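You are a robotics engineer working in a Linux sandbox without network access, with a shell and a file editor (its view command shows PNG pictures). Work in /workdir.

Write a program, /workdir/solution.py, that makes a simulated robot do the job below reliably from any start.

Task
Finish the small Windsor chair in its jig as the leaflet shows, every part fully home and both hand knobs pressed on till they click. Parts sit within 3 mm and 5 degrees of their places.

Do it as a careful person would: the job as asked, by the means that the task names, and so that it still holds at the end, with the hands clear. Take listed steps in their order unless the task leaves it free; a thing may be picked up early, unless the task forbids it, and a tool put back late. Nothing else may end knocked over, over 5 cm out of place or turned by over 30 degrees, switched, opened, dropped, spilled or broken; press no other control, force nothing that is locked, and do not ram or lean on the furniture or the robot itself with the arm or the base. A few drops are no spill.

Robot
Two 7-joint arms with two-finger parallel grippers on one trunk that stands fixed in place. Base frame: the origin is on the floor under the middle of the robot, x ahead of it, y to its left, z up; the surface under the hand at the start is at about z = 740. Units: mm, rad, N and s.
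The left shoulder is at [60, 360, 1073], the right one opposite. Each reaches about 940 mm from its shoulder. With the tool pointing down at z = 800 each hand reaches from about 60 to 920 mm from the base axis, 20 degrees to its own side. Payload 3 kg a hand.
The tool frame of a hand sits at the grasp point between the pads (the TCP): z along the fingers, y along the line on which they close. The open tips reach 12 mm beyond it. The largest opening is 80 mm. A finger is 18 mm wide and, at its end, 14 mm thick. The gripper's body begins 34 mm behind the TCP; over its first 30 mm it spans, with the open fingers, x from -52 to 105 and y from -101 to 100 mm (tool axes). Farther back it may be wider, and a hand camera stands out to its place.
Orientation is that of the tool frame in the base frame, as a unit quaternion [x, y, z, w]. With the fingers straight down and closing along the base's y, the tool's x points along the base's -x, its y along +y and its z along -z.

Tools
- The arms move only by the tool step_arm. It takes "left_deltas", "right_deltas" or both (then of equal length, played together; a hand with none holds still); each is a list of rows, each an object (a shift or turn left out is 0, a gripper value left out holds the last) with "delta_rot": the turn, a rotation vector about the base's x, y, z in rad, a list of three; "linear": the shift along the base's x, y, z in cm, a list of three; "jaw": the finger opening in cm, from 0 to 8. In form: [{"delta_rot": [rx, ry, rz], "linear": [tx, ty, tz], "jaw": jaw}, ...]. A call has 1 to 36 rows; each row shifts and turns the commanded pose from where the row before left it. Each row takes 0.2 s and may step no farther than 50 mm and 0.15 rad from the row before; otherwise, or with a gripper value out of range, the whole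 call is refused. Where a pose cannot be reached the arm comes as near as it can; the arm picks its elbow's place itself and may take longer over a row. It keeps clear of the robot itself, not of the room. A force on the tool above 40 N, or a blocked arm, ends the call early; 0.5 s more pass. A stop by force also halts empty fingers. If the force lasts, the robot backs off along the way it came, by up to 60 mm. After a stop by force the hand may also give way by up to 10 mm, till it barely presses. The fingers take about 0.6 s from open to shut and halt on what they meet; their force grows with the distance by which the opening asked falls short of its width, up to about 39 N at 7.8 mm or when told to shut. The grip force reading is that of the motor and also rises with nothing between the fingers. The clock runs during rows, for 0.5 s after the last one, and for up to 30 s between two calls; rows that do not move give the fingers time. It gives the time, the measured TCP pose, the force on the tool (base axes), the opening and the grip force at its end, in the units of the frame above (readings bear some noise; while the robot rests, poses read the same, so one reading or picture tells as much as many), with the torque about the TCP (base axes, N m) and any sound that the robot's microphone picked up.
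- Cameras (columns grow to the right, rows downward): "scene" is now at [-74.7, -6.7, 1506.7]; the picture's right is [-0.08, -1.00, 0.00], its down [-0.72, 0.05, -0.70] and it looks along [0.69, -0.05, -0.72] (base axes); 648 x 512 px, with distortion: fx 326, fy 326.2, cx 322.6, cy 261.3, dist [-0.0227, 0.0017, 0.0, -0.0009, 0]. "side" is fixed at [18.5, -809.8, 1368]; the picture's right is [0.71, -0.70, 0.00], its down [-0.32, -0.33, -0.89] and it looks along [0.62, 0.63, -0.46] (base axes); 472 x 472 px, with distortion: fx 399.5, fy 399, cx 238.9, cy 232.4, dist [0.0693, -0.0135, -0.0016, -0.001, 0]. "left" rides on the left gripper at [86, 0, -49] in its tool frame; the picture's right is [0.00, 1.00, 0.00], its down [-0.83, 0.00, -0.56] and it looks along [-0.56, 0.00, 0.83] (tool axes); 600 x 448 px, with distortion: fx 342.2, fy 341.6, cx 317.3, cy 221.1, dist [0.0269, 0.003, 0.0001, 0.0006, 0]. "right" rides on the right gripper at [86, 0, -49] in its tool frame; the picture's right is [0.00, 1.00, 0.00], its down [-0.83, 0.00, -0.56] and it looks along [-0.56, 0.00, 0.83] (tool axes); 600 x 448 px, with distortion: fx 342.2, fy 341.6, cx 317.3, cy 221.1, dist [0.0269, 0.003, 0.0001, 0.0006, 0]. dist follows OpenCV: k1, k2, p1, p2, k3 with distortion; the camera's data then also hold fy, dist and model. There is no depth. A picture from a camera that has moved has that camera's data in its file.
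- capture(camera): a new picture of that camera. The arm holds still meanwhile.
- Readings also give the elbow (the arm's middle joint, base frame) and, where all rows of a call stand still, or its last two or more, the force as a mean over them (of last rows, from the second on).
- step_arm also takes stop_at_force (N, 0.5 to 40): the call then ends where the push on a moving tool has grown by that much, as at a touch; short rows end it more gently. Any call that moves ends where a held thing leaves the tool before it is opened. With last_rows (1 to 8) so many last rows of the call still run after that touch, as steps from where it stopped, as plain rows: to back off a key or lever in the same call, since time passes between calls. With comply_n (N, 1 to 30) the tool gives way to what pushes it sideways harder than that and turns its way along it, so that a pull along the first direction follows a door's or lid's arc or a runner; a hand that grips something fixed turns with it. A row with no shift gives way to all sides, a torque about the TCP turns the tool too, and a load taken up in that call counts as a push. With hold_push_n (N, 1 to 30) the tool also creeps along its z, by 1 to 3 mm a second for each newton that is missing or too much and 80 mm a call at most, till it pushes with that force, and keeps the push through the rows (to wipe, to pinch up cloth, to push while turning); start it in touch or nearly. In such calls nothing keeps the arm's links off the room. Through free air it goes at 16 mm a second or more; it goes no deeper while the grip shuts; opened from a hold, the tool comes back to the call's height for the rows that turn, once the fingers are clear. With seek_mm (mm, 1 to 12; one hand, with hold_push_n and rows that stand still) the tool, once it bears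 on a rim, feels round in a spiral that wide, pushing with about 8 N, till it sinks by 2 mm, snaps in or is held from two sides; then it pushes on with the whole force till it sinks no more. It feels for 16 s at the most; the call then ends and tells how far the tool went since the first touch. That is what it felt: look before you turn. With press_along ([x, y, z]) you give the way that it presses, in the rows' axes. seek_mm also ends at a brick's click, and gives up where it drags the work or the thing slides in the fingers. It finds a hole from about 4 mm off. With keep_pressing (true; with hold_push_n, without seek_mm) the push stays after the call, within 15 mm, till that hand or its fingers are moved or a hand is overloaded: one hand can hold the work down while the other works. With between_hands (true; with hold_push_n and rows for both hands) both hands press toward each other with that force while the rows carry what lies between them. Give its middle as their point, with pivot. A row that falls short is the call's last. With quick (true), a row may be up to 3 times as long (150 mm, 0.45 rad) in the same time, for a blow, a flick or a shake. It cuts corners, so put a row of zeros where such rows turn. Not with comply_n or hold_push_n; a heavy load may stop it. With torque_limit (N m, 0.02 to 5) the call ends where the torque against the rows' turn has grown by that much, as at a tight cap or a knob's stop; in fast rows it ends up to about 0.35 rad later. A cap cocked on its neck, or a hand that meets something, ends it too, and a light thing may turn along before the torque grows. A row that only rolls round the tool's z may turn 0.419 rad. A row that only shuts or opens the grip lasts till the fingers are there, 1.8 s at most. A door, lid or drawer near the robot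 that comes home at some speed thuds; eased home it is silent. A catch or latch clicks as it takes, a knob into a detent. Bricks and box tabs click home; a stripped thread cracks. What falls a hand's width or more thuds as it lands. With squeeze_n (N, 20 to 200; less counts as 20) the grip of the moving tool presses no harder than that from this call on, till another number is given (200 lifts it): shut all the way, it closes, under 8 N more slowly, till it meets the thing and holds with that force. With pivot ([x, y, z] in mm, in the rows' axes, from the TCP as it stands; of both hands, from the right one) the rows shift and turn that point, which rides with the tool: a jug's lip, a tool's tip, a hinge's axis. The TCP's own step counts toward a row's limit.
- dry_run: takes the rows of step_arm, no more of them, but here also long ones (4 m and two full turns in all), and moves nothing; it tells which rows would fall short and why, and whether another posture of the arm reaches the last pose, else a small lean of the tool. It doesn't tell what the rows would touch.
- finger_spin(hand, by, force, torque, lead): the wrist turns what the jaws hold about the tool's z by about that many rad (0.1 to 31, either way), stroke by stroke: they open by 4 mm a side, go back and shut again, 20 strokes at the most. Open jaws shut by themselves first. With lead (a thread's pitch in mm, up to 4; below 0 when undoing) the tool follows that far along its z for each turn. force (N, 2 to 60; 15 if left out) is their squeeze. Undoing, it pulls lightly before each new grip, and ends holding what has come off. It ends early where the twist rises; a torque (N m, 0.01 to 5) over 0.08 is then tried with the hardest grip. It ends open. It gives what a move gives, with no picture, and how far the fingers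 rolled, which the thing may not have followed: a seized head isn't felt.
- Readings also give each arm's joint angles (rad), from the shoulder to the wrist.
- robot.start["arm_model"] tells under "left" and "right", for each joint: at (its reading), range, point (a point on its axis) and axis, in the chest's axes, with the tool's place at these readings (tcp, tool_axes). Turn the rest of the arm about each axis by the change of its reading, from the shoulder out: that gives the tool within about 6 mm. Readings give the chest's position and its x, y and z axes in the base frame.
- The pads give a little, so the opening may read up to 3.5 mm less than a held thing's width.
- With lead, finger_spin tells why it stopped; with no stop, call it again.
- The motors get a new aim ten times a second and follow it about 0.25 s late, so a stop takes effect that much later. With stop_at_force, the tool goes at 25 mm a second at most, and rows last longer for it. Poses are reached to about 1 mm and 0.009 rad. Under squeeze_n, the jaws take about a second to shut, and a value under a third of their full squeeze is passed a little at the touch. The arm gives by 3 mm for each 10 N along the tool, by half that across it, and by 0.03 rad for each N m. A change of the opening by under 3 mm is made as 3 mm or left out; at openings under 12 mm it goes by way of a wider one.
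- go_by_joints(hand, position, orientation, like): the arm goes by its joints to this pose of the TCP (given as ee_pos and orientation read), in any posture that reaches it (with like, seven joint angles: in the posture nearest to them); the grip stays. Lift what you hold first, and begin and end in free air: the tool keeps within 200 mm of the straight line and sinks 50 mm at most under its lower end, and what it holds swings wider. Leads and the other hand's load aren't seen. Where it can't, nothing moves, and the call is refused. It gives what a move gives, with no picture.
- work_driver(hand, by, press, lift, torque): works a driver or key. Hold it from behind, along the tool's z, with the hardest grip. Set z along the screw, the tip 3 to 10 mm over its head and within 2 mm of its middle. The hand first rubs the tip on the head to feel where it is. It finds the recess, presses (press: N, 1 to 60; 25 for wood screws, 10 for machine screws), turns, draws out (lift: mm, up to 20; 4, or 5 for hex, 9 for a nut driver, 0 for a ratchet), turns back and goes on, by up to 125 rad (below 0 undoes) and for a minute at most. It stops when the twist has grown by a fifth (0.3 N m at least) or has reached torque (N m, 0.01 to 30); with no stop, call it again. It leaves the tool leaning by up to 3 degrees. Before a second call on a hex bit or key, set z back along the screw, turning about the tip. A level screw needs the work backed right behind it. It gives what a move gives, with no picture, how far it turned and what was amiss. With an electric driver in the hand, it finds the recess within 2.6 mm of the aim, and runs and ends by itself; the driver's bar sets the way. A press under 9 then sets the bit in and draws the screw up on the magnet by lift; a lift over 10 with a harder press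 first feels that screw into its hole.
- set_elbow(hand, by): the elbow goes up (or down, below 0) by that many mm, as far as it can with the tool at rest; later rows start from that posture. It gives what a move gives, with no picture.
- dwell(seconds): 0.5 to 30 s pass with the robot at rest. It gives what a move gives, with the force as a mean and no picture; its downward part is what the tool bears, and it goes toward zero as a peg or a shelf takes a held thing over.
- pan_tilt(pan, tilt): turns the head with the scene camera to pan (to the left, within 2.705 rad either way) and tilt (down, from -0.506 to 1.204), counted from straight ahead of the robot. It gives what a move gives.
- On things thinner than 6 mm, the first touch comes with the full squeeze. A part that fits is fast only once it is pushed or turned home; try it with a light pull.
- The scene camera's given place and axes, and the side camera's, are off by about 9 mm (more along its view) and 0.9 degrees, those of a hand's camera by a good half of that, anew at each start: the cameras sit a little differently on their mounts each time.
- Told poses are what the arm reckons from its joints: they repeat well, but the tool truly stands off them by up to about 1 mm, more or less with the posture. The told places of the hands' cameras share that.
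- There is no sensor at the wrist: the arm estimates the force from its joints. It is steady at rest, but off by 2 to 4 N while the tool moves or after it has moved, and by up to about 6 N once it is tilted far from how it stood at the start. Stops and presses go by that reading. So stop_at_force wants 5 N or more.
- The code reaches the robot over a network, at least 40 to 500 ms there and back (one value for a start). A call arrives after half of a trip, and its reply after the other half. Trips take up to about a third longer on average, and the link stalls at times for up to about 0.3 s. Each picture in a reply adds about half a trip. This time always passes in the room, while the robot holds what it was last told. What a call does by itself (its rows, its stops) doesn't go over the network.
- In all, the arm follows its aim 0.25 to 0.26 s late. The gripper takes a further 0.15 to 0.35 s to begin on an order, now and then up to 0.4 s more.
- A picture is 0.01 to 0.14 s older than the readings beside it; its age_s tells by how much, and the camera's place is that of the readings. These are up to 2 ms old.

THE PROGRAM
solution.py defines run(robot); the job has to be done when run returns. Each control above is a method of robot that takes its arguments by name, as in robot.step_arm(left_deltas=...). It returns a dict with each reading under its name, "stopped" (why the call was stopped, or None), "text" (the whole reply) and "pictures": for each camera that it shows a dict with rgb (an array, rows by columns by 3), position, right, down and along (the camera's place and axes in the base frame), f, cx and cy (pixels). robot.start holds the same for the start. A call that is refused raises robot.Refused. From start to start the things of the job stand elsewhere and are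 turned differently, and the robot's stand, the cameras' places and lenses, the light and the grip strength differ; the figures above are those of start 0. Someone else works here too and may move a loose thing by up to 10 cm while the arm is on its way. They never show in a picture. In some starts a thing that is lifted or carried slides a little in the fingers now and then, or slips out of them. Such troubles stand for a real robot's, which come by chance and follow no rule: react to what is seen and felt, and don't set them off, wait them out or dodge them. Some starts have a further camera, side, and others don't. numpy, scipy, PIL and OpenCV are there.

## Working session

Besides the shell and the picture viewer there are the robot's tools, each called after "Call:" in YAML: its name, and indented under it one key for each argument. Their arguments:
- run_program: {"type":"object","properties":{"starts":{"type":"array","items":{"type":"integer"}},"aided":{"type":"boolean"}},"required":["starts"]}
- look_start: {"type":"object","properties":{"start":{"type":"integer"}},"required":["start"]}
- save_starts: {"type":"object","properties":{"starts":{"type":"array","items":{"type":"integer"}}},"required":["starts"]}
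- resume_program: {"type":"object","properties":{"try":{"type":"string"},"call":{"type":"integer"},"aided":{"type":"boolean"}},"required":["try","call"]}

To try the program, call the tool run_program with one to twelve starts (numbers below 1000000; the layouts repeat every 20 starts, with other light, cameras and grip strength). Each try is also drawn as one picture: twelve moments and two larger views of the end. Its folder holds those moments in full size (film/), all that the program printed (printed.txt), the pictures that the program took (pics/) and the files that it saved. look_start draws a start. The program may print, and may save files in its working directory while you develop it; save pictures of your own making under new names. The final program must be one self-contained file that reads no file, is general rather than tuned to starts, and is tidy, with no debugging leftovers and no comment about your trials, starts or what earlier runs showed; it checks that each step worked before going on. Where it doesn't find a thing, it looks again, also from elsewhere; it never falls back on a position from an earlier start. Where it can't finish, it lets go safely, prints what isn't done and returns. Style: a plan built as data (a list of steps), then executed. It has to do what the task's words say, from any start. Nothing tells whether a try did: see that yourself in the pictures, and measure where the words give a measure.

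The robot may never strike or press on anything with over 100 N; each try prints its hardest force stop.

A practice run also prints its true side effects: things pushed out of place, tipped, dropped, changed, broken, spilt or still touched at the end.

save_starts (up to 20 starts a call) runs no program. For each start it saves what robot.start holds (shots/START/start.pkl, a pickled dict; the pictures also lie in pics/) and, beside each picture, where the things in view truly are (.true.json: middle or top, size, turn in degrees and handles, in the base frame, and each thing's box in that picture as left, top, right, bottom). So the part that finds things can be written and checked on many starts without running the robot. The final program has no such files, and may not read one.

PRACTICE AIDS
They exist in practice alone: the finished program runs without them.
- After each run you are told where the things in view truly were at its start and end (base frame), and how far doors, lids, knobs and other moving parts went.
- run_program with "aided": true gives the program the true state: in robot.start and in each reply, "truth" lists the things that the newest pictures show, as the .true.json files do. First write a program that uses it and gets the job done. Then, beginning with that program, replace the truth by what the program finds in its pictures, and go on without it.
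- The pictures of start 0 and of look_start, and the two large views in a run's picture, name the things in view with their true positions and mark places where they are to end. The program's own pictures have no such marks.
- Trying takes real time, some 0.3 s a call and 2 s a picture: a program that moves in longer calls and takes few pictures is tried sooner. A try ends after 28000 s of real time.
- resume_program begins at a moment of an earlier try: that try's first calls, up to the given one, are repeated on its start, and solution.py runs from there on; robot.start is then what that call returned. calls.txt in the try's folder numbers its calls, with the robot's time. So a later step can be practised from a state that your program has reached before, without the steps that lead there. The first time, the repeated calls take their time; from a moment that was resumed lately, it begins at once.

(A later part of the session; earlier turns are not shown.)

```bash
cd /workdir; cat src/h_job.py
```

```text
# ---------------------------------------------------------------- the job

TRIES = 14
FIRMEST = 28
MEETING = (500, 0, 1200)
DOWN = {"press_along": [0, 0, -1]}
# How far a part may have slid down between the fingers, in ranges that are tried one by one.
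SLIDES = [(0, -1, 1), range(2, 7), range(7, 12), range(12, 18), range(18, 26), range(-2, -8, -1)]
# By how many degrees it may have tipped between them; the more so if it was picked up where it fell.
TIPS, WIDE_TIPS = either_way(0.7, 1.5, 2.5, 4, 6, 8), either_way(*np.arange(1, 30, 1.25))


@dataclass
class Step:
    name: str
    kind: Kind
    home: Pose


def steps(kind, places, height):
    return [Step(kind.name + f" {k + 1} of {len(places)}" * (len(places) > 1), kind, Pose(place + height * Z))
            for k, place in enumerate(places)]


PLAN = (steps(WEDGE, LEG_ENDS, -12) + steps(LONG, LONG_HOLES, -18) + steps(SHORT, SHORT_HOLES, -18)
        + steps(POST, POST_HOLES, -18) + steps(RAIL, [0 * Z], 56) + steps(KNOB, POST_HOLES, 68)
        + steps(CREST, [0 * Z], 145))


def in_fingers(kind, tool, expected, views, tips):
    """Where a held part is, given that it may have slid or tipped between the pads, and how well that shows."""
    frame = Pose(tool.p, about(Z, bearing(tool.R[:, 1]) - 90))
    inside = frame.inverse() * expected
    freedom = (2, 1.5, 1.5, 0.02, 0.02, 1e-5 if kind.spins is ROUND else 0.03)
    deepest = expected(kind.shape.points)[:, 2].max() - tool.p[2] + 12
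    starts = [likeliest(kind.shape, [
        (0.002 * ahead ** 2 + min(0.07, 0.008 * abs(tip)), frame * Pose((ahead, 0, -drop), about(Y, tip)) * inside)
        for drop, ahead, tip in product(drops, either_way(1, 2, 3, 4), tips)], views) for drops in SLIDES if drops[0] < deepest]
    found = [fit(shape, start, views, freedom, reach, frame) for start in starts + [expected]
             for shape, reach in ((kind.shape.plain, 4), (kind.shape.plain, 8), (kind.shape, 8))]
    return max(found, key=lambda f: f[1] - min(0.05, 0.01 * abs(f[0].p[2] - expected.p[2])))


class Joiner(Workshop):
    """Takes the parts one by one and sets them in."""

    backdrop = grasp = None

    # ------------------------------------------------------------ taking a part

    def planner(self, parts):
        return Planner({(hand, thing): Room(hand, self.standing(thing)) for hand in self.hands for thing in parts})

    def best_grasp(self, parts, home):
        """The best grasp on one of the parts: straight to the chair, or first to a handier spot on the bench."""
        planner, first = self.planner(parts), parts[0]
        cost, grasp = planner.move(first.pose, False) if first.upturned else planner.move(home, True)
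        if cost > AWKWARD and not (first.holder or first.upturned):
            cost, grasp = min((cost, grasp), self.planner([first]).relay(self.free_spots(first), home), key=lambda f: f[0])
        if grasp: grasp.cost = cost  #D
        return grasp

    def in_the_way(self, thing):
        """The fewest loose parts that must be moved for a hand to get at this one."""
        others = [t for t in self.things if t.kind and not (t.home or t.lost or t is thing)]
        options = []
        for hand in self.hands:
            emptied = Planner({(hand, thing): Room(hand, self.standing(thing, *others))})
            alone = {t: Planner({(hand, thing): Room(hand, [(t.shape, t.pose)])}) for t in others}
            for hold in thing.kind.rescues if thing.pose.lies else thing.kind.holds:
                if (cost := emptied.taking(hand, thing, hold, thing.pose)[0]) < np.inf:
                    parts = [t for t in others if alone[t].taking(hand, thing, hold, thing.pose)[0] == np.inf]
                    options += [(cost + hold.cost + 10 * len(parts), parts)] * bool(parts)
        return min(options, key=lambda option: option[0], default=(0, []))[1]

    def clearing(self, thing, depth=2):
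        """A grasp that sets aside a part which is in the way of this one."""
        parts = self.in_the_way(thing) if depth else []
        note("in the way", [(t.kind.name, t.pose.p) for t in parts])  #D
        for part in parts:
            home = next(step.home for step in PLAN if step.kind is part.kind)
            if grasp := self.planner([part]).relay(self.free_spots(part, thing), home)[1]:
                grasp.cost = 0.0  #D
                return grasp
        return next(filter(None, (self.clearing(part, depth - 1) for part in parts)), None)

    def plan(self, step):
        """The grasp for a step. A fallen part comes first; if it can't go to this place, it waits for a later one."""
        loose = self.loose(step.kind)
        for parts in [[thing] for thing in loose if thing.fallen] + [[thing for thing in loose if not thing.fallen]]:
            if parts and (grasp := self.best_grasp(parts, step.home)):
                return grasp
        for thing in loose:
            if grasp := self.clearing(thing):
                return grasp
        raise Hopeless(f"neither hand can take the {step.kind.name} to its place")

    def choose(self, step):
        """Picks the part and the grasp for a step, once that part has been seen from close by."""
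        for thing in self.loose(step.kind):
            if thing.lost:
                self.refind(thing)
            if thing.fallen and not thing.measured:
                self.measure(self.nearest_hand(thing), thing)
        while True:
            grasp = self.plan(step)
            self.make_way(grasp.hand)
            if grasp.thing.measured:
                return grasp
            self.measure(grasp.hand, grasp.thing)

    def measure(self, hand, thing):
        self.inspect(hand, [t for t in self.things if t.holder is thing.holder] if thing.holder else [thing])
        if not thing.measured:
            raise Lost(thing)

    def still_there(self, grasp):
        """Looks at the part under the fingers; gives how far it stands from where it was measured."""
        view, thing = self.look(grasp.hand), grasp.thing
        seen, share = fit(thing.shape, thing.pose, self.bare([view], thing), (3, 3, 1, 0.003, 0.003, 0.01), 8)
        point = thing.pose.local(grasp.start(grasp.hold.tool.p))
        off = seen(point) - thing.pose(point)
        note("before grip", share, off, view.tag)  #D
        return off if share > 0.45 and np.linalg.norm(np.cross(off, unit(seen(point) - view.pose.p))) < 4.5 else None

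    def come_down(self, grasp, tool):
        """Brings the open fingers down round the part and shuts them; tells what went wrong, if anything."""
        hand, thing, hold = grasp.hand, grasp.thing, grasp.hold
        over = tool.p + (grasp.start(thing.shape.points)[:, 2].max() - tool.p[2] + 18) * hold.way_up(grasp.start)
        if hand.feel(over - hand.pose.p, 0):
            return "can't be got at"
        hand.settle(over, within=0.6)
        if hand.feel(tool.p - hand.pose.p, 60) and hand.pose.p[2] > tool.p[2] + 3:
            return "can't be got between the fingers"
        if not thing.holder and self.still_there(grasp) is None:
            return MOVED
        hand.grip(0)
        st(hand, "gripped")  #D
        if not hold.fits(hand.opening):
            hand.grip(hold.span + 14)
            return "wasn't gripped"

    def take(self, grasp):
        hand, thing, hold = grasp.hand, grasp.thing, grasp.hold
        up, height = hold.way_up(grasp.start), rise(thing.kind, grasp.start, hold)
        above = (grasp.start * hold.tool).shifted(height * up)
        self.travel(hand, above, jaw=hold.span + 14)
        self.backdrop = self.look(self.other(hand)) if self.post_watcher(grasp) else None
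        off = self.still_there(grasp)
        if off is None:
            raise Lost(thing)
        across = hand.pose.R[:, 1]
        grasp.start, thing.pose = (pose.shifted(across * (off @ across)) for pose in (grasp.start, thing.pose))
        tool = grasp.start * hold.tool
        self.clear_way(hand, tool)
        if mishap := self.come_down(grasp, tool):
            hand.shift((above.p[2] - hand.pose.p[2]) * up, 20)
            hand.failures += [tool] * (thing.fallen and mishap != MOVED)
            raise Lost(thing, mishap) if thing.holder or mishap == MOVED else Fallen(thing, mishap)
        pose = hand.pose.inverse() * grasp.start
        hand.load = Load(thing, pose.shifted(-Y * pose(hold.tool.p)[1]), hand.opening)
        hand.clicked = False
        hand.shift((height if hold.slanted else 40) * up, 10)
        st(hand, "lifted")  #D

    def clear_way(self, hand, goal):
        """Makes sure that the arm can go straight to a goal close by."""
        if not hand.reaches(goal):
            self.park(self.other(hand), insist=False)
            if not hand.reaches(goal):
                hand.failures.append(goal)
                raise Blocked(f"the {hand.side} hand can't reach down there")

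    # ------------------------------------------------------------ watching it

    def post_watcher(self, grasp):
        """Puts the other hand where it sees the part, over its place, from the side; tells whether it got there."""
        hand, watcher, kind = grasp.hand, self.other(grasp.hand), grasp.thing.kind
        hover = grasp.goal.shifted((kind.stroke + kind.hover) * Z)
        tool = grasp.goal * grasp.hold.tool
        working = [shape for pose in (tool.shifted(height * Z) for height in np.linspace(0, kind.stroke + 70, 3))
                   for shape in [(hand_shape(45), pose)] + hand.posture_at(pose).balls]
        points = hover(kind.shape.points)
        targets = [points.mean(0) + share * np.ptp(points[:, 2]) * Z for share in (-0.45, -0.2, 0.1)]
        sight = Room(watcher, self.standing(grasp.thing) + [(hand_shape(round(grasp.hold.width)), hover * grasp.hold.tool)])
        facing = bearing(points.mean(0) - watcher.shoulder) - 45 * watcher.sign
        azimuth = min((hand.azimuth(tool) + aside for aside in (90, -90)), key=lambda a: abs(wrap(a - facing)))
        try:
            self.visit(watcher, (targets, azimuth, 22, 290, 0), sight, working, insist=False)
        except Blocked:
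            return False
        return True

    def watcher_posted(self, hand):
        return self.backdrop and self.other(hand).pose.near(self.backdrop.hand, 1)

    def anchor(self, view, hidden_by):
        """Sets a view's camera right by the leg ends, where it shows them."""
        seat, share = fit(DISCS, Pose(), [view.behind(hidden_by, 4).behind([(t.shape, t.pose) for t in self.things if t.home])],
                          (1, 1, 0.01, 1e-5, 1e-5, 1e-5), 3, Pose(0 * Z, view.pose.R))
        note("  anchor", share, seat.p, view.tag)  #D
        if share > 0.6 and np.linalg.norm(seat.p) < 2.5:
            view.pose = seat.inverse() * view.pose

    def watch(self, hand, thing):
        """Pictures of a thing on or over the chair from both hands, and of what has changed for the watching one."""
        views = [self.look(h) for h in (hand, self.other(hand))]
        for view in views:
            self.anchor(view, [(thing.shape, hand.pose * hand.load.pose if hand.load else thing.pose)])
        views = self.bare(views, thing)
        return views + [views[1].less(self.backdrop)] if self.watcher_posted(hand) else views

    def line_up(self, hand, hover):
        """Measures how the held part sits in the fingers and brings it exactly over its place."""
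        thing = hand.load.thing
        for _ in range(4):
            views, expected = self.watch(hand, thing), hand.pose * hand.load.pose
            pose, share = in_fingers(thing.kind, hand.pose, expected, views, WIDE_TIPS if thing.fallen else TIPS)
            case("hand", thing, hand, expected, views, self.backdrop, pose)  #D
            note("in hand", share, ps(pose), "moved", expected.to(pose) * (1, 1, 1, 57, 57, 57), [round(support(thing.shape, pose, [v]), 2) for v in views])  #D
            if share < 0.45:
                raise Trouble(f"the {thing.kind.name} can't be made out in the fingers")
            hand.load.pose = hand.pose.inverse() * pose
            if thing.kind.spins is ROUND:
                hover = Pose(hover.p, swing(pose.R[:, 2], Z) @ pose.R)
            off = pose.to(hover)
            if np.linalg.norm(off[3:]) > 0.008:
                hand.go(hover * hand.load.pose.inverse(), pace=15)
            hand.settle(hover.p, hand.load.pose.p)
            if np.linalg.norm(off[:2]) < 3 and abs(off[2]) < 5 and np.linalg.norm(off[3:]) < 0.04:
                return

    # ------------------------------------------------------------ setting it in

    def press_in(self, hand, goal, feel):
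        """Lowers the held part into its place and pushes it home; tells whether it went in."""
        kind = hand.load.thing.kind

        def proud():
            return (hand.pose * hand.load.pose).p[2] - goal.p[2]

        def push(force, **options):
            rows = 6 if options else min(36, 6 + int(max(0, proud()) / 2.5))
            hand.play([{}] * rows, hold_push_n=force, **DOWN, **options)
            note("pushed", force, options, proud(), hand.force, hand.opening)  #D

        way = proud() + 2
        self.clear_way(hand, hand.pose.shifted(-way * Z))
        hand.shift(-way * Z, way / 25, stop_at_force=8)
        note("lowered", proud(), hand.force)  #D
        if proud() > kind.entered:
            push(10)
        if proud() > kind.entered and feel:
            push(kind.push, seek_mm=4)
        if proud() > kind.entered and not hand.clicked:
            return False
        push(kind.push)
        if proud() > 2.5 and not hand.clicked:
            push(FIRMEST)
        return proud() > -4 or hand.clicked

    def let_go(self, grasp, pose, up=Z):
        hand, thing = grasp.hand, grasp.thing
        hand.load, thing.pose = None, pose
        hand.grip(grasp.hold.width + 9)
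        hand.shift(rise(thing.kind, pose, grasp.hold) * up, 20)

    def put(self, grasp):
        hand, kind = grasp.hand, grasp.thing.kind
        hover = grasp.goal.shifted((kind.stroke + kind.hover) * Z)
        self.travel(hand, hover * hand.load.pose.inverse())
        for attempt, aside in enumerate([0] + either_way(1.2, 2.4)):
            if not self.watcher_posted(hand):
                self.post_watcher(grasp)
            self.line_up(hand, hover.shifted(aside * heading(hand.azimuth(hand.pose))))
            if self.press_in(hand, grasp.goal, attempt > 0 and kind in (LONG, SHORT, POST)):
                return
            hand.shift((hover.p[2] - (hand.pose * hand.load.pose).p[2]) * Z, 10)
        raise Trouble(f"the {kind.name} won't go in")

    def press_with_tips(self, grasp):
        """Presses a knob down with the shut fingers."""
        hand = grasp.hand
        above, tip = hand.pose.p, np.array([9 * np.clip(-4 * hand.pose.R[2, 0], -1, 1), 0, 12])
        hand.grip(0)
        hand.settle(grasp.goal.p + 26 * Z, tip)
        hand.feel(-10 * Z)
        for force in (18, FIRMEST):
            if not hand.clicked:
                hand.play([{}] * 8, hold_push_n=force, **DOWN)
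                note("poked", force, hand.pose(tip), hand.force)  #D
        hand.shift(above - hand.pose.p, 20)
        hand.grip(grasp.hold.width + 10)

    def press_in_grip(self, grasp, proud):
        """Grips a part that stands proud again and pushes it on."""
        hand = grasp.hand
        tool = (grasp.goal * grasp.hold.tool).shifted(proud * Z)
        hand.feel((tool.p[2] - hand.pose.p[2]) * Z, 60)
        hand.grip(0)
        hand.load = Load(grasp.thing, grasp.hold.tool.inverse(), hand.opening)
        hand.play([{}] * 24, hold_push_n=FIRMEST, **DOWN)
        self.let_go(grasp, grasp.goal)

    def see_home(self, grasp):
        """Checks in pictures that the part is home, and that a knob has clicked; presses it on if not."""
        hand, thing, kind = grasp.hand, grasp.thing, grasp.thing.kind
        for _ in range(4):
            views = self.watch(hand, thing)
            guess = likeliest(kind.shape, [(0.02 * (h > 1), grasp.goal.shifted((x, y, h))) for h, x, y
                                           in product(range(kind.stroke), either_way(1), either_way(1))], views)
            pose, share = fit(kind.shape.plain, guess, views, (1.5, 1.5, 1.5, 0.01, 0.01, 0.01), 4)
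            proud = pose.p[2] - grasp.goal.p[2]
            case("set", thing, hand, grasp.goal, views, self.backdrop, pose)  #D
            note("set", share, ps(pose), "off", pose.p - grasp.goal.p, [round(support(thing.shape, pose, [v]), 2) for v in views])  #D
            if share < 0.4:
                raise Fallen(thing, "isn't in its place")
            if hand.clicked if kind is KNOB else proud < 2:
                thing.home = True
                return
            if kind is KNOB:
                self.press_with_tips(grasp)
            else:
                self.press_in_grip(grasp, proud)
        raise Trouble(f"the {kind.name} won't go fully home")

    def set_in(self, grasp):
        """Puts the held part in its place and sees it home; one that slips right over its place may be in it, too."""
        thing = grasp.thing
        try:
            self.put(grasp)
        except Fallen:
            if np.linalg.norm((thing.pose.p - grasp.goal.p)[:2]) > 6:
                raise
            note("dropped over its place")  #D
        thing.holder, thing.lost = None, False
        self.let_go(grasp, grasp.goal)
        self.see_home(grasp)

    # ------------------------------------------------------------ setting it aside

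    def ease_level(self, hand, level_tool, lever):
        """Lays a rail flat that has swung down in the fingers, pivoting it on its low end."""
        sag = min(1, (hand.pose.p[2] - level_tool.p[2]) / np.linalg.norm(lever))
        way = lever * (1 - np.sqrt(1 - sag ** 2))
        note("ease", sag, lever, way)  #D
        hand.shift(15 * Z)
        hand.shift(way, 20)
        hand.feel(-20 * Z)
        for step in (-way / 36, 0 * way):
            hand.play([hand.row(np.r_[step, 0, 0, 0])] * 36, hold_push_n=8, **DOWN)
            st(hand, "eased")  #D

    def put_down(self, grasp, goal):
        """Sets the held part down by touch, on the bench or in its holder."""
        hand, thing = grasp.hand, grasp.thing
        tool, ahead = goal * hand.load.pose.inverse(), heading(hand.azimuth(goal * grasp.hold.tool))
        lever = ahead * max((goal(thing.shape.points) - tool.p) @ ahead, key=abs) * (thing.kind in (RAIL, CREST))
        up = grasp.hold.way_up(goal) if goal is grasp.start else Z
        height = rise(thing.kind, goal, grasp.hold) + np.linalg.norm(lever)
        self.travel(hand, tool.shifted(height * up))
        hand.settle(tool.p + height * up)
        hand.feel(-(height + 2) * up)
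        short = hand.pose.p[2] - tool.p[2]
        note("put down", short, hand.force)  #D
        if goal.lean > 45:
            thing.holder, thing.fallen = None, True
        if thing.holder and short > 6:
            hand.play([{}] * 6, hold_push_n=8, seek_mm=4, **DOWN)
        elif lever.any() and short > 12:
            self.ease_level(hand, tool, lever)
            thing.lost = thing.fallen = True
        self.let_go(grasp, goal, up)
        thing.measured = False

    def pass_over(self, grasp):
        """Passes an upturned part to the other hand, which thus has it the right way up; gives that hand's grasp."""
        giver, taker, thing = grasp.hand, self.other(grasp.hand), grasp.thing
        self.travel(giver, giver.base * Pose(MEETING, hand_axes(-90 * giver.sign, 85)))
        pose = giver.pose * giver.load.pose * Pose(30 * Z, about(X, 180))
        planner, spots = self.planner([thing]), self.free_spots(thing)[:150]
        options = [(cost + hold.cost + effort(taker, [tool]) + 6 * max(0, tool.R[2, 2]) + 3 * tool.R[2, 0], (hold, spot))
                   for hold in thing.kind.holds for tool in [pose * hold.tool] for cost, spot in spots
                   if np.linalg.norm(tool.p - giver.pose.p) > 33]
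        option = cheapest(options, lambda option: planner.placing(taker, thing, *option)[0])[1]
        if option is None:
            raise Blocked(f"the {taker.side} hand can't take the {thing.kind.name} over")
        hold, spot = option
        tool = pose * hold.tool
        note("pass", hold.tool.p, tool.p, tool.R, ps(spot))  #D
        self.travel(taker, tool * Pose(-60 * Z), jaw=hold.width + 20, insist=False)
        taker.feel(tool.p - taker.pose.p, 60)
        taker.grip(0)
        st(taker, "taken over")  #D
        if not hold.fits(taker.opening):
            taker.release(hold.width + 20)
            raise Trouble(f"the {taker.side} hand didn't get hold of the {thing.kind.name}")
        taker.load, thing.upturned = Load(thing, taker.pose.inverse() * pose, taker.opening), False
        self.grasp = Grasp(taker, thing, hold, spot, spot, False)
        giver.release(hold.width + 20)
        self.make_way(taker)
        return self.grasp

    # ------------------------------------------------------------ the steps

    def attempt(self, step):
        """Brings a part home, or at least to where it is better taken; tells whether it is home."""
        grasp = self.grasp = self.choose(step)
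        tool = grasp.hold.tool  #D
        note("==", step.name, grasp.hand.side, "cost", grasp.cost, "tilt", round(angle_between(tool.R[:, 2], -Z)), tool.p, "az",  #D
             round(grasp.hand.azimuth(grasp.start * tool)), round(grasp.hand.azimuth(grasp.goal * tool)), "" if grasp.final else "RELAY " + ps(grasp.goal))  #D
        self.take(grasp)
        if grasp.final:
            self.set_in(grasp)
        else:
            if grasp.thing.upturned:
                grasp = self.pass_over(grasp)
            self.put_down(grasp, grasp.goal)
        return grasp.final

    def put_back(self):
        """Returns what a hand still holds to where it came from."""
        if self.grasp and self.grasp.hand.load:
            self.put_down(self.grasp, self.grasp.start)

    def do(self, step):
        """Carries out one step, beginning it anew when something goes wrong."""
        for hand in self.hands:
            hand.failures.clear()
        for _ in range(TRIES):
            try:
                self.put_back()
                if self.attempt(step):
                    return
            except Trouble as trouble:
                print(f"{step.name}: {trouble}")
                note("RETRY", step.name, trouble)  #D
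                save_state(self, "retry")  #D
        raise Hopeless(f"{step.name} failed {TRIES} times")

    def let_down(self):
        """Lowers what is still held till it rests on something, and lets go."""
        for hand in self.hands:
            if hand.load:
                hand.feel((BENCH - hand.pose.p[2]) * Z, np.inf)
                hand.release(hand.load.width + 14)

    def withdraw(self):
        """Puts down what is still held and takes both hands clear."""
        parking = [partial(self.park, hand) for hand in sorted(self.hands, key=lambda hand: hand is not self.worker)]
        for action in [self.put_back, self.let_down] + parking:
            try:
                action()
            except Trouble as trouble:
                print(f"While withdrawing: {trouble}")
```

```bash
cd /workdir; cat src/f_plan.py src/b_kit.py
```

```text
# ---------------------------------------------------------------- planning

ROOMY = 25.0
AWKWARD = 5.0


@dataclass(eq=False)
class Thing:
    """Something on the bench. Parts have a kind, and a holder and a slot in it while they belong in the rack or the block."""
    shape: Shape
    pose: Pose
    kind: Kind = None
    holder: object = None
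    slot: Pose = None
    home: bool = False
    measured: bool = False
    lost: bool = False
    fallen: bool = False
    upturned: bool = False

    @property
    def points(self):
        return self.pose(self.shape.points)


@dataclass
class Grasp:
    """How a hand takes a thing and sets it in: the thing's pose at both ends, as turned for this hold."""
    hand: Hand
    thing: Thing
    hold: Hold
    start: Pose
    goal: Pose
    final: bool


def ranked(options, extra):
    """Yields (cost, item) pairs from the best on, with extra(item) added to each cost; infinite ones are left out."""
    heap = [(cost, k, False, item) for k, (cost, item) in enumerate(options) if cost < np.inf]
    heapq.heapify(heap)
    while heap:
        cost, k, complete, item = heapq.heappop(heap)
        if complete:
            yield cost, item
        elif (cost := cost + extra(item)) < np.inf:
            heapq.heappush(heap, (cost, k, True, item))


def cheapest(options, extra):
    return next(ranked(options, extra), (np.inf, None))


def effort(hand, poses):
    strain = max(hand.strain(pose) for pose in poses)
    return 3 * strain ** 2 + 8 * max(map(hand.failures_near, poses)) if strain < 1 else np.inf


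def crowding(gap):
    return (max(0, 20 - gap) / 8) ** 2 if gap > 5 else np.inf


class Room:
    """The space round a hand, given by points on all that it must keep clear of."""

    def __init__(self, hand, things):
        self.hand = hand
        self.points = np.concatenate([pose(shape.points) for shape, pose in things])
        self.tree = cKDTree(self.points)

    def gap(self, pose, opening):
        """How far the hand and forearm stay from everything; the fingers need less room, and next to none below."""
        boxes = hand_boxes(opening)
        middles, halves = boxes.mean(2), np.diff(boxes)[..., 0] / 2
        middles[:4] += 4 * pose.R[2]
        lowest = pose(middles)[:, 2] - halves @ np.abs(pose.R[2])
        q = pose.local(self.points[self.points[:, 2] > lowest.min() - 2 * ROOMY]).astype(np.float32)
        q = q[(np.abs(q - (28, 0, -140)) < (81 + ROOMY, 104 + ROOMY, 155 + ROOMY)).all(1)]
        outside = np.maximum(np.abs(q[:, None] - middles) - halves, 0)
        gaps = np.minimum(np.sqrt((outside ** 2).sum(2).min(0, initial=1e4)), lowest - BENCH + 3)
        arm = self.tree.query(self.hand.posture_at(pose).centres, distance_upper_bound=130)[0] - FOREARM_BALLS[:, 2]
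        return min(2.5 * gaps[:4].min(), gaps[4:].min(), arm.min() - 10)

    def loaded_gap(self, pose, opening):
        gap, load = self.gap(pose, opening), self.hand.load
        if load:
            points = (pose * load.pose)(load.thing.shape.points[::3])
            gap = min(gap, self.tree.query(points, distance_upper_bound=2 * ROOMY)[0].min(), points[:, 2].min() - BENCH)
        return gap

    def blocked(self, eye, targets):
        """The share of the lines of sight that pass close by something."""
        lines = [target + unit(eye - target) * np.arange(25, np.linalg.norm(eye - target), 5)[:, None] for target in targets]
        return np.mean([self.tree.query(line, distance_upper_bound=9)[0].min() < 9 for line in lines])

    def route(self, goal, opening):
        """A short way to the goal that keeps its distance: up, across (perhaps round the front) and down."""
        hand, here = self.hand, self.hand.pose
        ends = [(end.p, 0.8 * self.loaded_gap(end, opening) - 1) for end in (here, goal)]
        strain = max(1.0, hand.strain(here) + 0.1)

        def fault(way):
            worst = 0
            for pose in hand.through(way, 20)[1:]:
                wanted = min([ROOMY] + [gap + 0.25 * np.linalg.norm((pose.p - end)[:2]) for end, gap in ends])
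                gap = self.loaded_gap(pose, opening)
                if gap < min(0.5 * wanted, wanted - 4):
                    return np.inf
                worst = max(worst, 150 * (wanted - gap), 2000 * (hand.strain(pose) - strain))
            return worst

        options = []
        for height in np.arange(min(here.p[2], goal.p[2]), 430, 30):
            first, last = (end.shifted(max(0, height - end.p[2]) * Z) for end in (here, goal))
            across = hand.between(first, last)
            for detour in (0 * X, -80 * X, 80 * hand.sign * Y - 80 * X, 160 * hand.sign * Y - 80 * X):
                way = [first, across[(len(across) - 1) // 2].shifted(detour), last, goal]
                options.append((np.linalg.norm(np.diff([here.p] + [w.p for w in way], axis=0), axis=1).sum(), way))
        return next((way for _, way in islice(ranked(options, fault), 5) if hand.reaches(*way)), None)

    def vantage(self, targets, azimuth, elevation, distance, aside, sight):
        """A pose from which the hand sees the targets past all that is in sight, as near to the wish as can be."""
        targets = np.reshape(targets, (-1, 3))
        options = [((a / 35) ** 2 + ((e - elevation) / 15) ** 2 + 6 * (d - 1), (azimuth + a, e, d * distance))
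                   for a in range(-170, 180, 10) for e in elevation + np.arange(-50, 51, 10) if 12 < e < 92
                   for d in (1, 1.15, 1.3, 1.6, 2)]

        def trouble(option):
            pose = aimed(targets.mean(0), *option, aside)
            cost = effort(self.hand, [pose])
            if cost == np.inf or self.gap(pose, 80) < ROOMY:
                return np.inf
            return cost + 5 * sight.blocked(pose(CAMERA.p), targets)

        option = cheapest(options, trouble)[1]
        if option is None:
            raise Blocked(f"the {self.hand.side} hand finds no place to look from")
        return aimed(targets.mean(0), *option, aside)


def rise(kind, pose, hold):
    """How far a hand must go up from its hold till the fingers are well over the part."""
    return max(80 if hold.slanted else 40, pose(kind.shape.points)[:, 2].max() - (pose * hold.tool).p[2] + 35)


def best_spin(room, kind, pose, hold, stroke, span):
    """The cost and the pose of a part, turned so that the hand has most room to come down on it with this hold."""
    hand, heights = room.hand, np.arange(0, stroke + rise(kind, pose, hold) + 1, 20)

    def crowded(spun):
        worst, tool, up = 0, spun * hold.tool, hold.way_up(spun)
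        for height in heights:
            if worst < np.inf:
                worst = max(worst, crowding(room.gap(tool.shifted(height * up), span + 12)))
        return worst

    options = []
    for spun in (pose * level(0, 0, 0, spin) for spin in kind.spins):
        tool = spun * hold.tool
        if abs(tool.R[2, 1]) < 0.15 and tool.R[2, 2] < -0.4:
            twist = wrap(hand.azimuth(tool) - bearing(tool.p - hand.shoulder))
            options.append((effort(hand, [tool, tool.shifted(heights[-1] * Z)]) + (twist / 120) ** 2, spun))
    return cheapest(options, crowded)


class Planner:
    """Chooses among hands, parts and holds; rooms holds a room for each (hand, part) that may be used."""

    def __init__(self, rooms):
        self.rooms, self.known = rooms, {}

    def placing(self, hand, thing, hold, pose, stroke=0):
        if (hand, hold, pose, stroke) not in self.known:
            self.known[hand, hold, pose, stroke] = best_spin(self.rooms[hand, thing], thing.kind, pose, replace(hold, slanted=False), stroke, hold.width)
        return self.known[hand, hold, pose, stroke]

    def taking(self, hand, thing, hold, pose):
        if (hand, hold, pose) not in self.known:
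            room = self.rooms[hand, thing]
            cost, start = best_spin(room, thing.kind, hold.squared(pose), hold, 0, hold.span)
            if start and hold.skew:
                swept = [hold.squared(pose, share)(thing.shape.points) for share in (0.5, 0.75, 1)]
                lifted = [swept[-1] + height * hold.way_up(start) for height in range(30, 200, 15)]
                rubs, snags = ((room.tree.query(points, distance_upper_bound=5)[0] < 4).mean() for points in (swept, lifted))
                cost, start = (np.inf, None) if snags > 0.002 else (cost + min(6, 100 * rubs), start)
            self.known[hand, hold, pose] = cost, start
        return self.known[hand, hold, pose]

    def move(self, goal, final, start=None):
        """The cost and the best grasp for taking a part to the goal, from where it is or from start."""
        grasps = {}

        def both_ends(option):
            hand, thing, hold = option
            if final and self.placing(hand, thing, hold, goal, thing.kind.stroke)[1] is None:
                return np.inf
            taking, taken = self.taking(hand, thing, hold, start or thing.pose)
            if taken is None:
                return np.inf
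            placing, placed = self.placing(hand, thing, hold, goal, thing.kind.stroke * final)
            grasps[option] = Grasp(hand, thing, hold, taken, placed, final)
            return placing + taking

        options = [(hold.cost * (1 if final else 0.5) + np.linalg.norm(thing.pose.p - goal.p) / 1000
                    + 0.5 * (hand.sign * thing.pose.p[1] < 0), (hand, thing, hold)) for hand, thing in self.rooms
                   for hold in thing.kind.holds + (thing.kind.rescues if thing.pose.lies and not final else [])]
        cost, option = cheapest(options, both_ends)
        return cost, grasps.get(option)

    def relay(self, spots, home):
        """The cost and the best grasp for moving a part to a spot from where it is then taken home, or else toward one."""
        def onward(spot):
            return self.move(home, True, spot)[0]

        def best(ahead):
            ways = ((max(AWKWARD, cost + ahead(spot) + there), grasp) for cost, spot in spots if ahead(spot) < np.inf
                    for there, grasp in [self.move(spot, False)] if grasp)
            return min(islice(ways, 30), key=lambda way: way[0], default=None)

        handy = any(onward(spot) < np.inf for _, spot in spots)
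        return handy and (best(onward) or best(lambda spot: 4 * AWKWARD)) or (np.inf, None)


# ---------------------------------------------------------------- the kit
# The seat's frame lies in its top, midway between the legs; x points to the back of the chair.

BOW_CENTRE, BOW_RADIUS = np.array([16.0, 0, 0]), 88.0
BENCH = -135.0
LEG_ENDS = np.array([[42, -36, 0], [42, 36, 0], [-42, -52, 0], [-42, 52, 0]], float)
FEET = np.array([[97, -76, -125], [97, 76, -125], [-72, -95, -125], [-72, 95, -125]], float)
LONG_HOLES = BOW_CENTRE + BOW_RADIUS * heading(np.array([-40.0, -20, 0, 20, 40]))
SHORT_HOLES = BOW_CENTRE + BOW_RADIUS * heading(np.array([-63.0, 63, -86, 86]))
POST_HOLES = np.array([[-20, -88, 0], [-20, 88, 0]], float)

PALE, CHERRY, WALNUT, LEG_END = (1.3, 0, -1), (1.5, -0.5, -1), (1, -0.7, -0.6), (0.3, -1, 0)
WHITE, DARK = (1, 1, 1), (-1, -0.5, 0)


@dataclass
class Wood:
    """How a wood stands out from the bench and from pale wood, and by how much its hues differ from the seat's."""
    tints: tuple
    hues: tuple
    spread: tuple = (0.5, 0.07, 0.1)


PALE_WOOD = Wood((PALE, WHITE), (-0.2, -0.01, -0.06))
CHERRY_WOOD = Wood((CHERRY, DARK), (-0.6, 0.3, 0.05))
WALNUT_WOOD = Wood((WALNUT, DARK), (-1.1, 0.13, -0.1), (0.65, 0.085, 0.11))


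@dataclass(eq=False)
class Shape:
    """Solids in the thing's own frame, and the mix of red, green and blue that is stronger on it than around it."""
    solids: list
    tint: tuple = PALE
    spacing: float = 6.0

    @cached_property
    def points(self):
        return np.concatenate([s.cloud(self.spacing) for s in self.solids])

    @property
    def length(self):
        return self.points[:, 2].max()

    @cached_property
    def centre(self):
        return (self.points.min(0) + self.points.max(0)) / 2

    @cached_property
    def plain(self):
        """The same shape, to be seen against any background."""
        return replace(self, tint=None)

    def stencil(self, ring, height):
        """One level outline of each solid, for a thing that stands at this height."""
        return [(s.rings[ring] + height * Z, self.tint) for s in self.solids]

    def resting(self, R):
        """The pose in which the thing, turned like this, rests on the origin."""
        points = self.points @ R.T
        return Pose(-np.r_[(R @ Z)[:2] * self.length / 2, points[:, 2].min()], R)

    @cached_property
    def lying(self):
        """The pose in which a slender thing rests on its side."""
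        return min((self.resting(about(Y, tilt)) for tilt in np.arange(85, 95, 0.25)),
                   key=lambda pose: pose(self.points)[:, 2].mean())

    def rest_stencil(self, rest, height):
        """Level outlines of a thing that rests like this at this height: one if it is low, more if it stands tall."""
        rings = rest.shifted(height * Z)(self.solids[0].rings)
        if rest.lies:
            left, right = (rings[np.arange(len(rings)), (side * rings[..., 1]).argmax(1)] for side in (1, -1))
            outline = np.vstack([right, left[::-1]])
            return [(outline * (1, 1, 0) + outline[:, 2].mean() * Z, self.tint)]
        return [(ring[::int(rest.R[2, 2])], self.tint) for ring in (rings[2:-2:2] if self.length > 40 else rings[3:4])]


def seat_outline():
    half = list(BOW_CENTRE + 105 * heading(np.arange(0.0, 81, 10)))
    half += [(-53, 111, 0), (-69, 106, 0), (-79, 91, 0), (-84, 45, 0)]
    half = np.array(half, float)
    return np.vstack([half, half[:0:-1] * (1, -1, 1)])


SEAT = Shape([Solid([seat_outline() * s + h * Z for h, s in [(-24, 0), (-24, 1), (0, 1), (0, 0)]])])
DISCS = Shape([lathe([(-0.01, 9.5), (0, 9.5)], at, 48) for at in LEG_ENDS], LEG_END)
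JIG = Shape([box((-97, 125), (-122, 122), (BENCH, BENCH + 10))]
            + [rod(foot, end + 0.2 * (foot - end), 12) for foot, end in zip(FEET, LEG_ENDS)], spacing=10)
RACK = Shape([box((-75, 75), (-109, 109), (0, 19))], WALNUT, 9)
BLOCK = Shape([box((-17.5, 17.5), (-85, 85), (0, 15))])
REST = Shape([box((-6, 6), (-105, 105), (0, 5)), box((6, 134), (-6, 6), (0, 5)), box((84, 134), (-6, 6), (5, 11.5))]
             + [box((-6, 6), y, (5, 11.5)) for y in ((-105, -68), (68, 105))], WALNUT)
LEAFLET = Shape([Solid([box((x, 150), (-225, 225), (h, h)).rings[k]
                        for k, x, h in [(0, 0, 0), (1, 0, 0), (2, 90, 275), (3, 90, 275)]])], WHITE, 16)
OTHER_KIT = Shape([box((-80, 80), (-62, 62), (0, 20)), box((-62, 62), (-42, 42), (20, 190))], WALNUT, 12)
UNEXPLORED = Shape([box((-200, 190), (-500, 450), (50, 60)), box((190, 300), (-500, 300), (125, 135))], spacing=20)


@dataclass(eq=False)
class Hold:
    """A way to grip a part: the tool's pose in the part's frame, the width there, and how much worse it is than the best."""
    tool: Pose
    width: float
    cost: float
    skew: float = 0.0       # by how many degrees the shutting fingers first turn a part that lies askew between them
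    slanted: bool = False   # whether the hand comes along its fingers instead of straight down

    @property
    def span(self):
        """How much room the part needs between the open fingers."""
        return 18 * np.tan(np.radians(abs(self.skew))) + self.width / np.cos(np.radians(self.skew))

    def way_up(self, pose):
        """The way by which the hand leaves a part in this pose, for each mm of height."""
        along = pose.R @ self.tool.R[:, 2]
        return along / along[2] if self.slanted else Z

    def squared(self, pose, share=1.0):
        """The pose of a part once the fingers have turned it, by that share of the skew."""
        pivot = level(*pose(self.tool.p))
        return pivot * level(0, 0, 0, share * self.skew) * pivot.inverse() * pose

    def fits(self, opening):
        return min(0.5 * self.width, 9) < opening < self.span + 2.5


def holds(point, width, tilts, azimuths=(0,), cost=0.0, **options):
    return [Hold(Pose(point, hand_axes(a, t)), width, cost + (t / 45) ** 2, **options) for a in azimuths for t in tilts]


def bow_holds(angle, height, width, tilts, cost):
    point = BOW_CENTRE + BOW_RADIUS * heading(float(angle)) + height * Z
    return holds(point, width, tilts, (angle - 90, angle + 90), cost)


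def side_hold(shape, rest, along, azimuth, tilt, cost, ahead=0, **options):
    """A hold on a part that rests on its side, so far ahead of the fingers' middle, with their tips just down to the bench."""
    axes, points = hand_axes(azimuth, tilt), rest(shape.points)
    middle = rest(along * Z) * X - ahead * heading(float(azimuth))
    tool = Pose(middle + (np.abs(axes[2]) @ (9, 0, 12) + 0.3) * Z, axes)
    between = np.abs((points - middle) @ heading(float(azimuth))) < 9
    return Hold(rest.inverse() * tool, 2 * np.abs(tool.local(points[between])[:, 1]).max(), cost, **options)


@dataclass(eq=False)
class Kind:
    """A kind of part and how to handle it."""
    name: str
    shape: Shape
    holds: list
    spins: tuple            # turns about its z that leave it the same
    stroke: int             # how far it travels from first meeting the chair till it is home
    push: float             # the force that takes it there
    wood: Wood
    hover: float = 26.0     # how high over the chair it is lined up
    stands: bool = False    # whether it can be set down upright on the bench
    side: float = None      # where along its z it is gripped, if it can rest on its side
    odd_rests: tuple = (np.eye(3),)     # how else it may be turned after a fall

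    def __post_init__(self):
        shape = self.shape
        self.guises = [replace(shape, tint=tint) for tint in self.wood.tints]
        self.rests = [shape.lying] * bool(self.side) + [shape.resting(R) for R in self.odd_rests]
        for rest, (tilt, cost) in product(self.rests, [(-45, 3), (-35, 3.5)]):
            if rest.lies:
                self.holds.append(side_hold(shape, rest, self.side, 0, tilt, cost + 6 * self.stands))
            elif rest.lean > 90:
                self.holds.append(side_hold(shape, shape.lying, shape.length - self.side, 180, tilt, cost))

    @cached_property
    def rescues(self):
        """Holds for getting a part that lies on its side out into the open."""
        length = self.shape.length
        if length < 40:
            ways = [(length / 2, azimuth, ahead, 0, abs(wrap(2 * azimuth)) / 90 + ahead / 5)
                    for azimuth in range(0, 360, 15) for ahead in (0, 8)]
        else:
            ways = [(along, azimuth, 0, skew, (skew / 25) ** 2 + abs(along - length / 2) / 80) for azimuth in (0, 180)
                    for along in np.linspace(10, length - 8, 1 + round(length / 30)) for skew in either_way(15, 30, 45, 60)]
        return [side_hold(self.shape, rest, along, azimuth, tilt, 1 + cost + (tilt / 45) ** 2 + slanted, ahead, skew=skew, slanted=slanted)
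                for rest in self.rests if rest.lies for along, azimuth, ahead, skew, cost in ways
                for tilt, slanted in RESCUE_TILTS if tilt > -30 or not skew]

    @property
    def entered(self):
        """A part that stands less proud than this is surely in its hole."""
        return self.stroke - 6


ROUND, LEANS, BOTH_WAYS = tuple(range(0, 360, 10)), (-15, 0, 10, 20, 30, 40, 50, 60), (-30, -15, 0, 15, 30)
RESCUE_TILTS = [(tilt, False) for tilt in (-45, -25, -12, 0, 12, 25)] + [(15, True), (25, True)]
SPINDLE_BODY = [(0, 3.1), (1.2, 3.95), (18, 3.95), (38, 6.1), (52, 5.9), (74, 5.2), (74, 3.55)]
POST_BODY = [(0, 4), (1.2, 4.9), (20, 4.9), (20, 6), (22.5, 7.9), (26.5, 6.4), (33, 9), (42.5, 9.1), (59, 6),
             (66, 8.7), (74, 8.7), (74, 4.4), (92, 4.4), (95, 2.6)]

WEDGE = Kind("wedge", Shape([slab([(0, 0.9, 7), (29, 2.5, 7)])], DARK),
             holds(29 * Z, 14, (0,)) + holds(30 * Z, 14, (-20, -10, 10, 20), cost=0.3) + holds(31 * Z, 14, (-30, 30), cost=0.6),
             (0, 180), 12, 15, WALNUT_WOOD, hover=14, side=26, odd_rests=(about(X, 90) @ about(Y, 90),))
LONG = Kind("long spindle", Shape([lathe(SPINDLE_BODY + [(172, 3.55), (178, 1.2)])]),
            holds(158 * Z, 7.2, LEANS), ROUND, 18, 15, PALE_WOOD, side=158)
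SHORT = Kind("short spindle", Shape([lathe(SPINDLE_BODY + [(80, 3.5), (85.5, 1.2)])]),
             holds(62 * Z, 12, LEANS), ROUND, 18, 15, PALE_WOOD, side=62)
POST = Kind("arm post", Shape([lathe(POST_BODY)], CHERRY), holds(68 * Z, 17.2, LEANS), ROUND, 18, 15, CHERRY_WOOD, side=71)
RAIL = Kind("arm rail", Shape([bow(90, 46, [(0, 9.5), (1, 10.5), (11, 10.5), (12, 9.5)])]),
            [hold for height, cost in [(7, 0), (11, 0.3), (14.5, 0.8)] for side in (-1, 1)
             for hold in holds((0, 88 * side, height), 21, BOTH_WAYS, (0, 180), cost + 0.2)
             + bow_holds(75 * side, height, 21, BOTH_WAYS, cost)]
            + [hold for height in (7, 13.5) for angle in either_way(25, 50)
               for hold in bow_holds(angle, height, 21, (0,), 0.5 + abs(angle) / 100)],
            (0,), 103, 15, PALE_WOOD, stands=True)
KNOB = Kind("hand knob", Shape([lathe([(0, 9.1), (2, 10.5), (10.8, 10.5), (12.5, 9.55), (15, 8), (16.9, 4)])], WALNUT),
            holds(14 * Z, 21, (0,)) + holds(15.5 * Z, 21, (-15, 15), cost=1) + holds((-3, 0, 16), 21, (21, 26), cost=1.5)
            + holds((-4, 0, 17), 21, (30,), cost=2.5) + holds((-4, 0, 16), 21, (26,), cost=3.5, slanted=True),
            ROUND, 9, 18, WALNUT_WOOD, hover=16, stands=True, side=16.5, odd_rests=(np.eye(3), about(X, 180)))
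CREST = Kind("crest rail", Shape([bow(53.8, 0, [(0, 8), (1, 9), (28.5, 9), (30, 7.5)])]),
             [hold for angle in either_way(12, 24, 36)
              for hold in bow_holds(angle, 18, 18, BOTH_WAYS, (angle / 15) ** 2)],
             (0,), 15, 18, PALE_WOOD, stands=True)

IN_RACK = ([(LONG, level(55, y, 6)) for y in (-90, -45, 0, 45, 90)]
           + [(SHORT, level(0, y, 6)) for y in (-67.5, -22.5, 22.5, 67.5)]
           + [(POST, level(-55, y, 6)) for y in (-45, 45)])
IN_BLOCK = [(WEDGE, level(0, y, 5)) for y in (-60, -20, 20, 60)]
```

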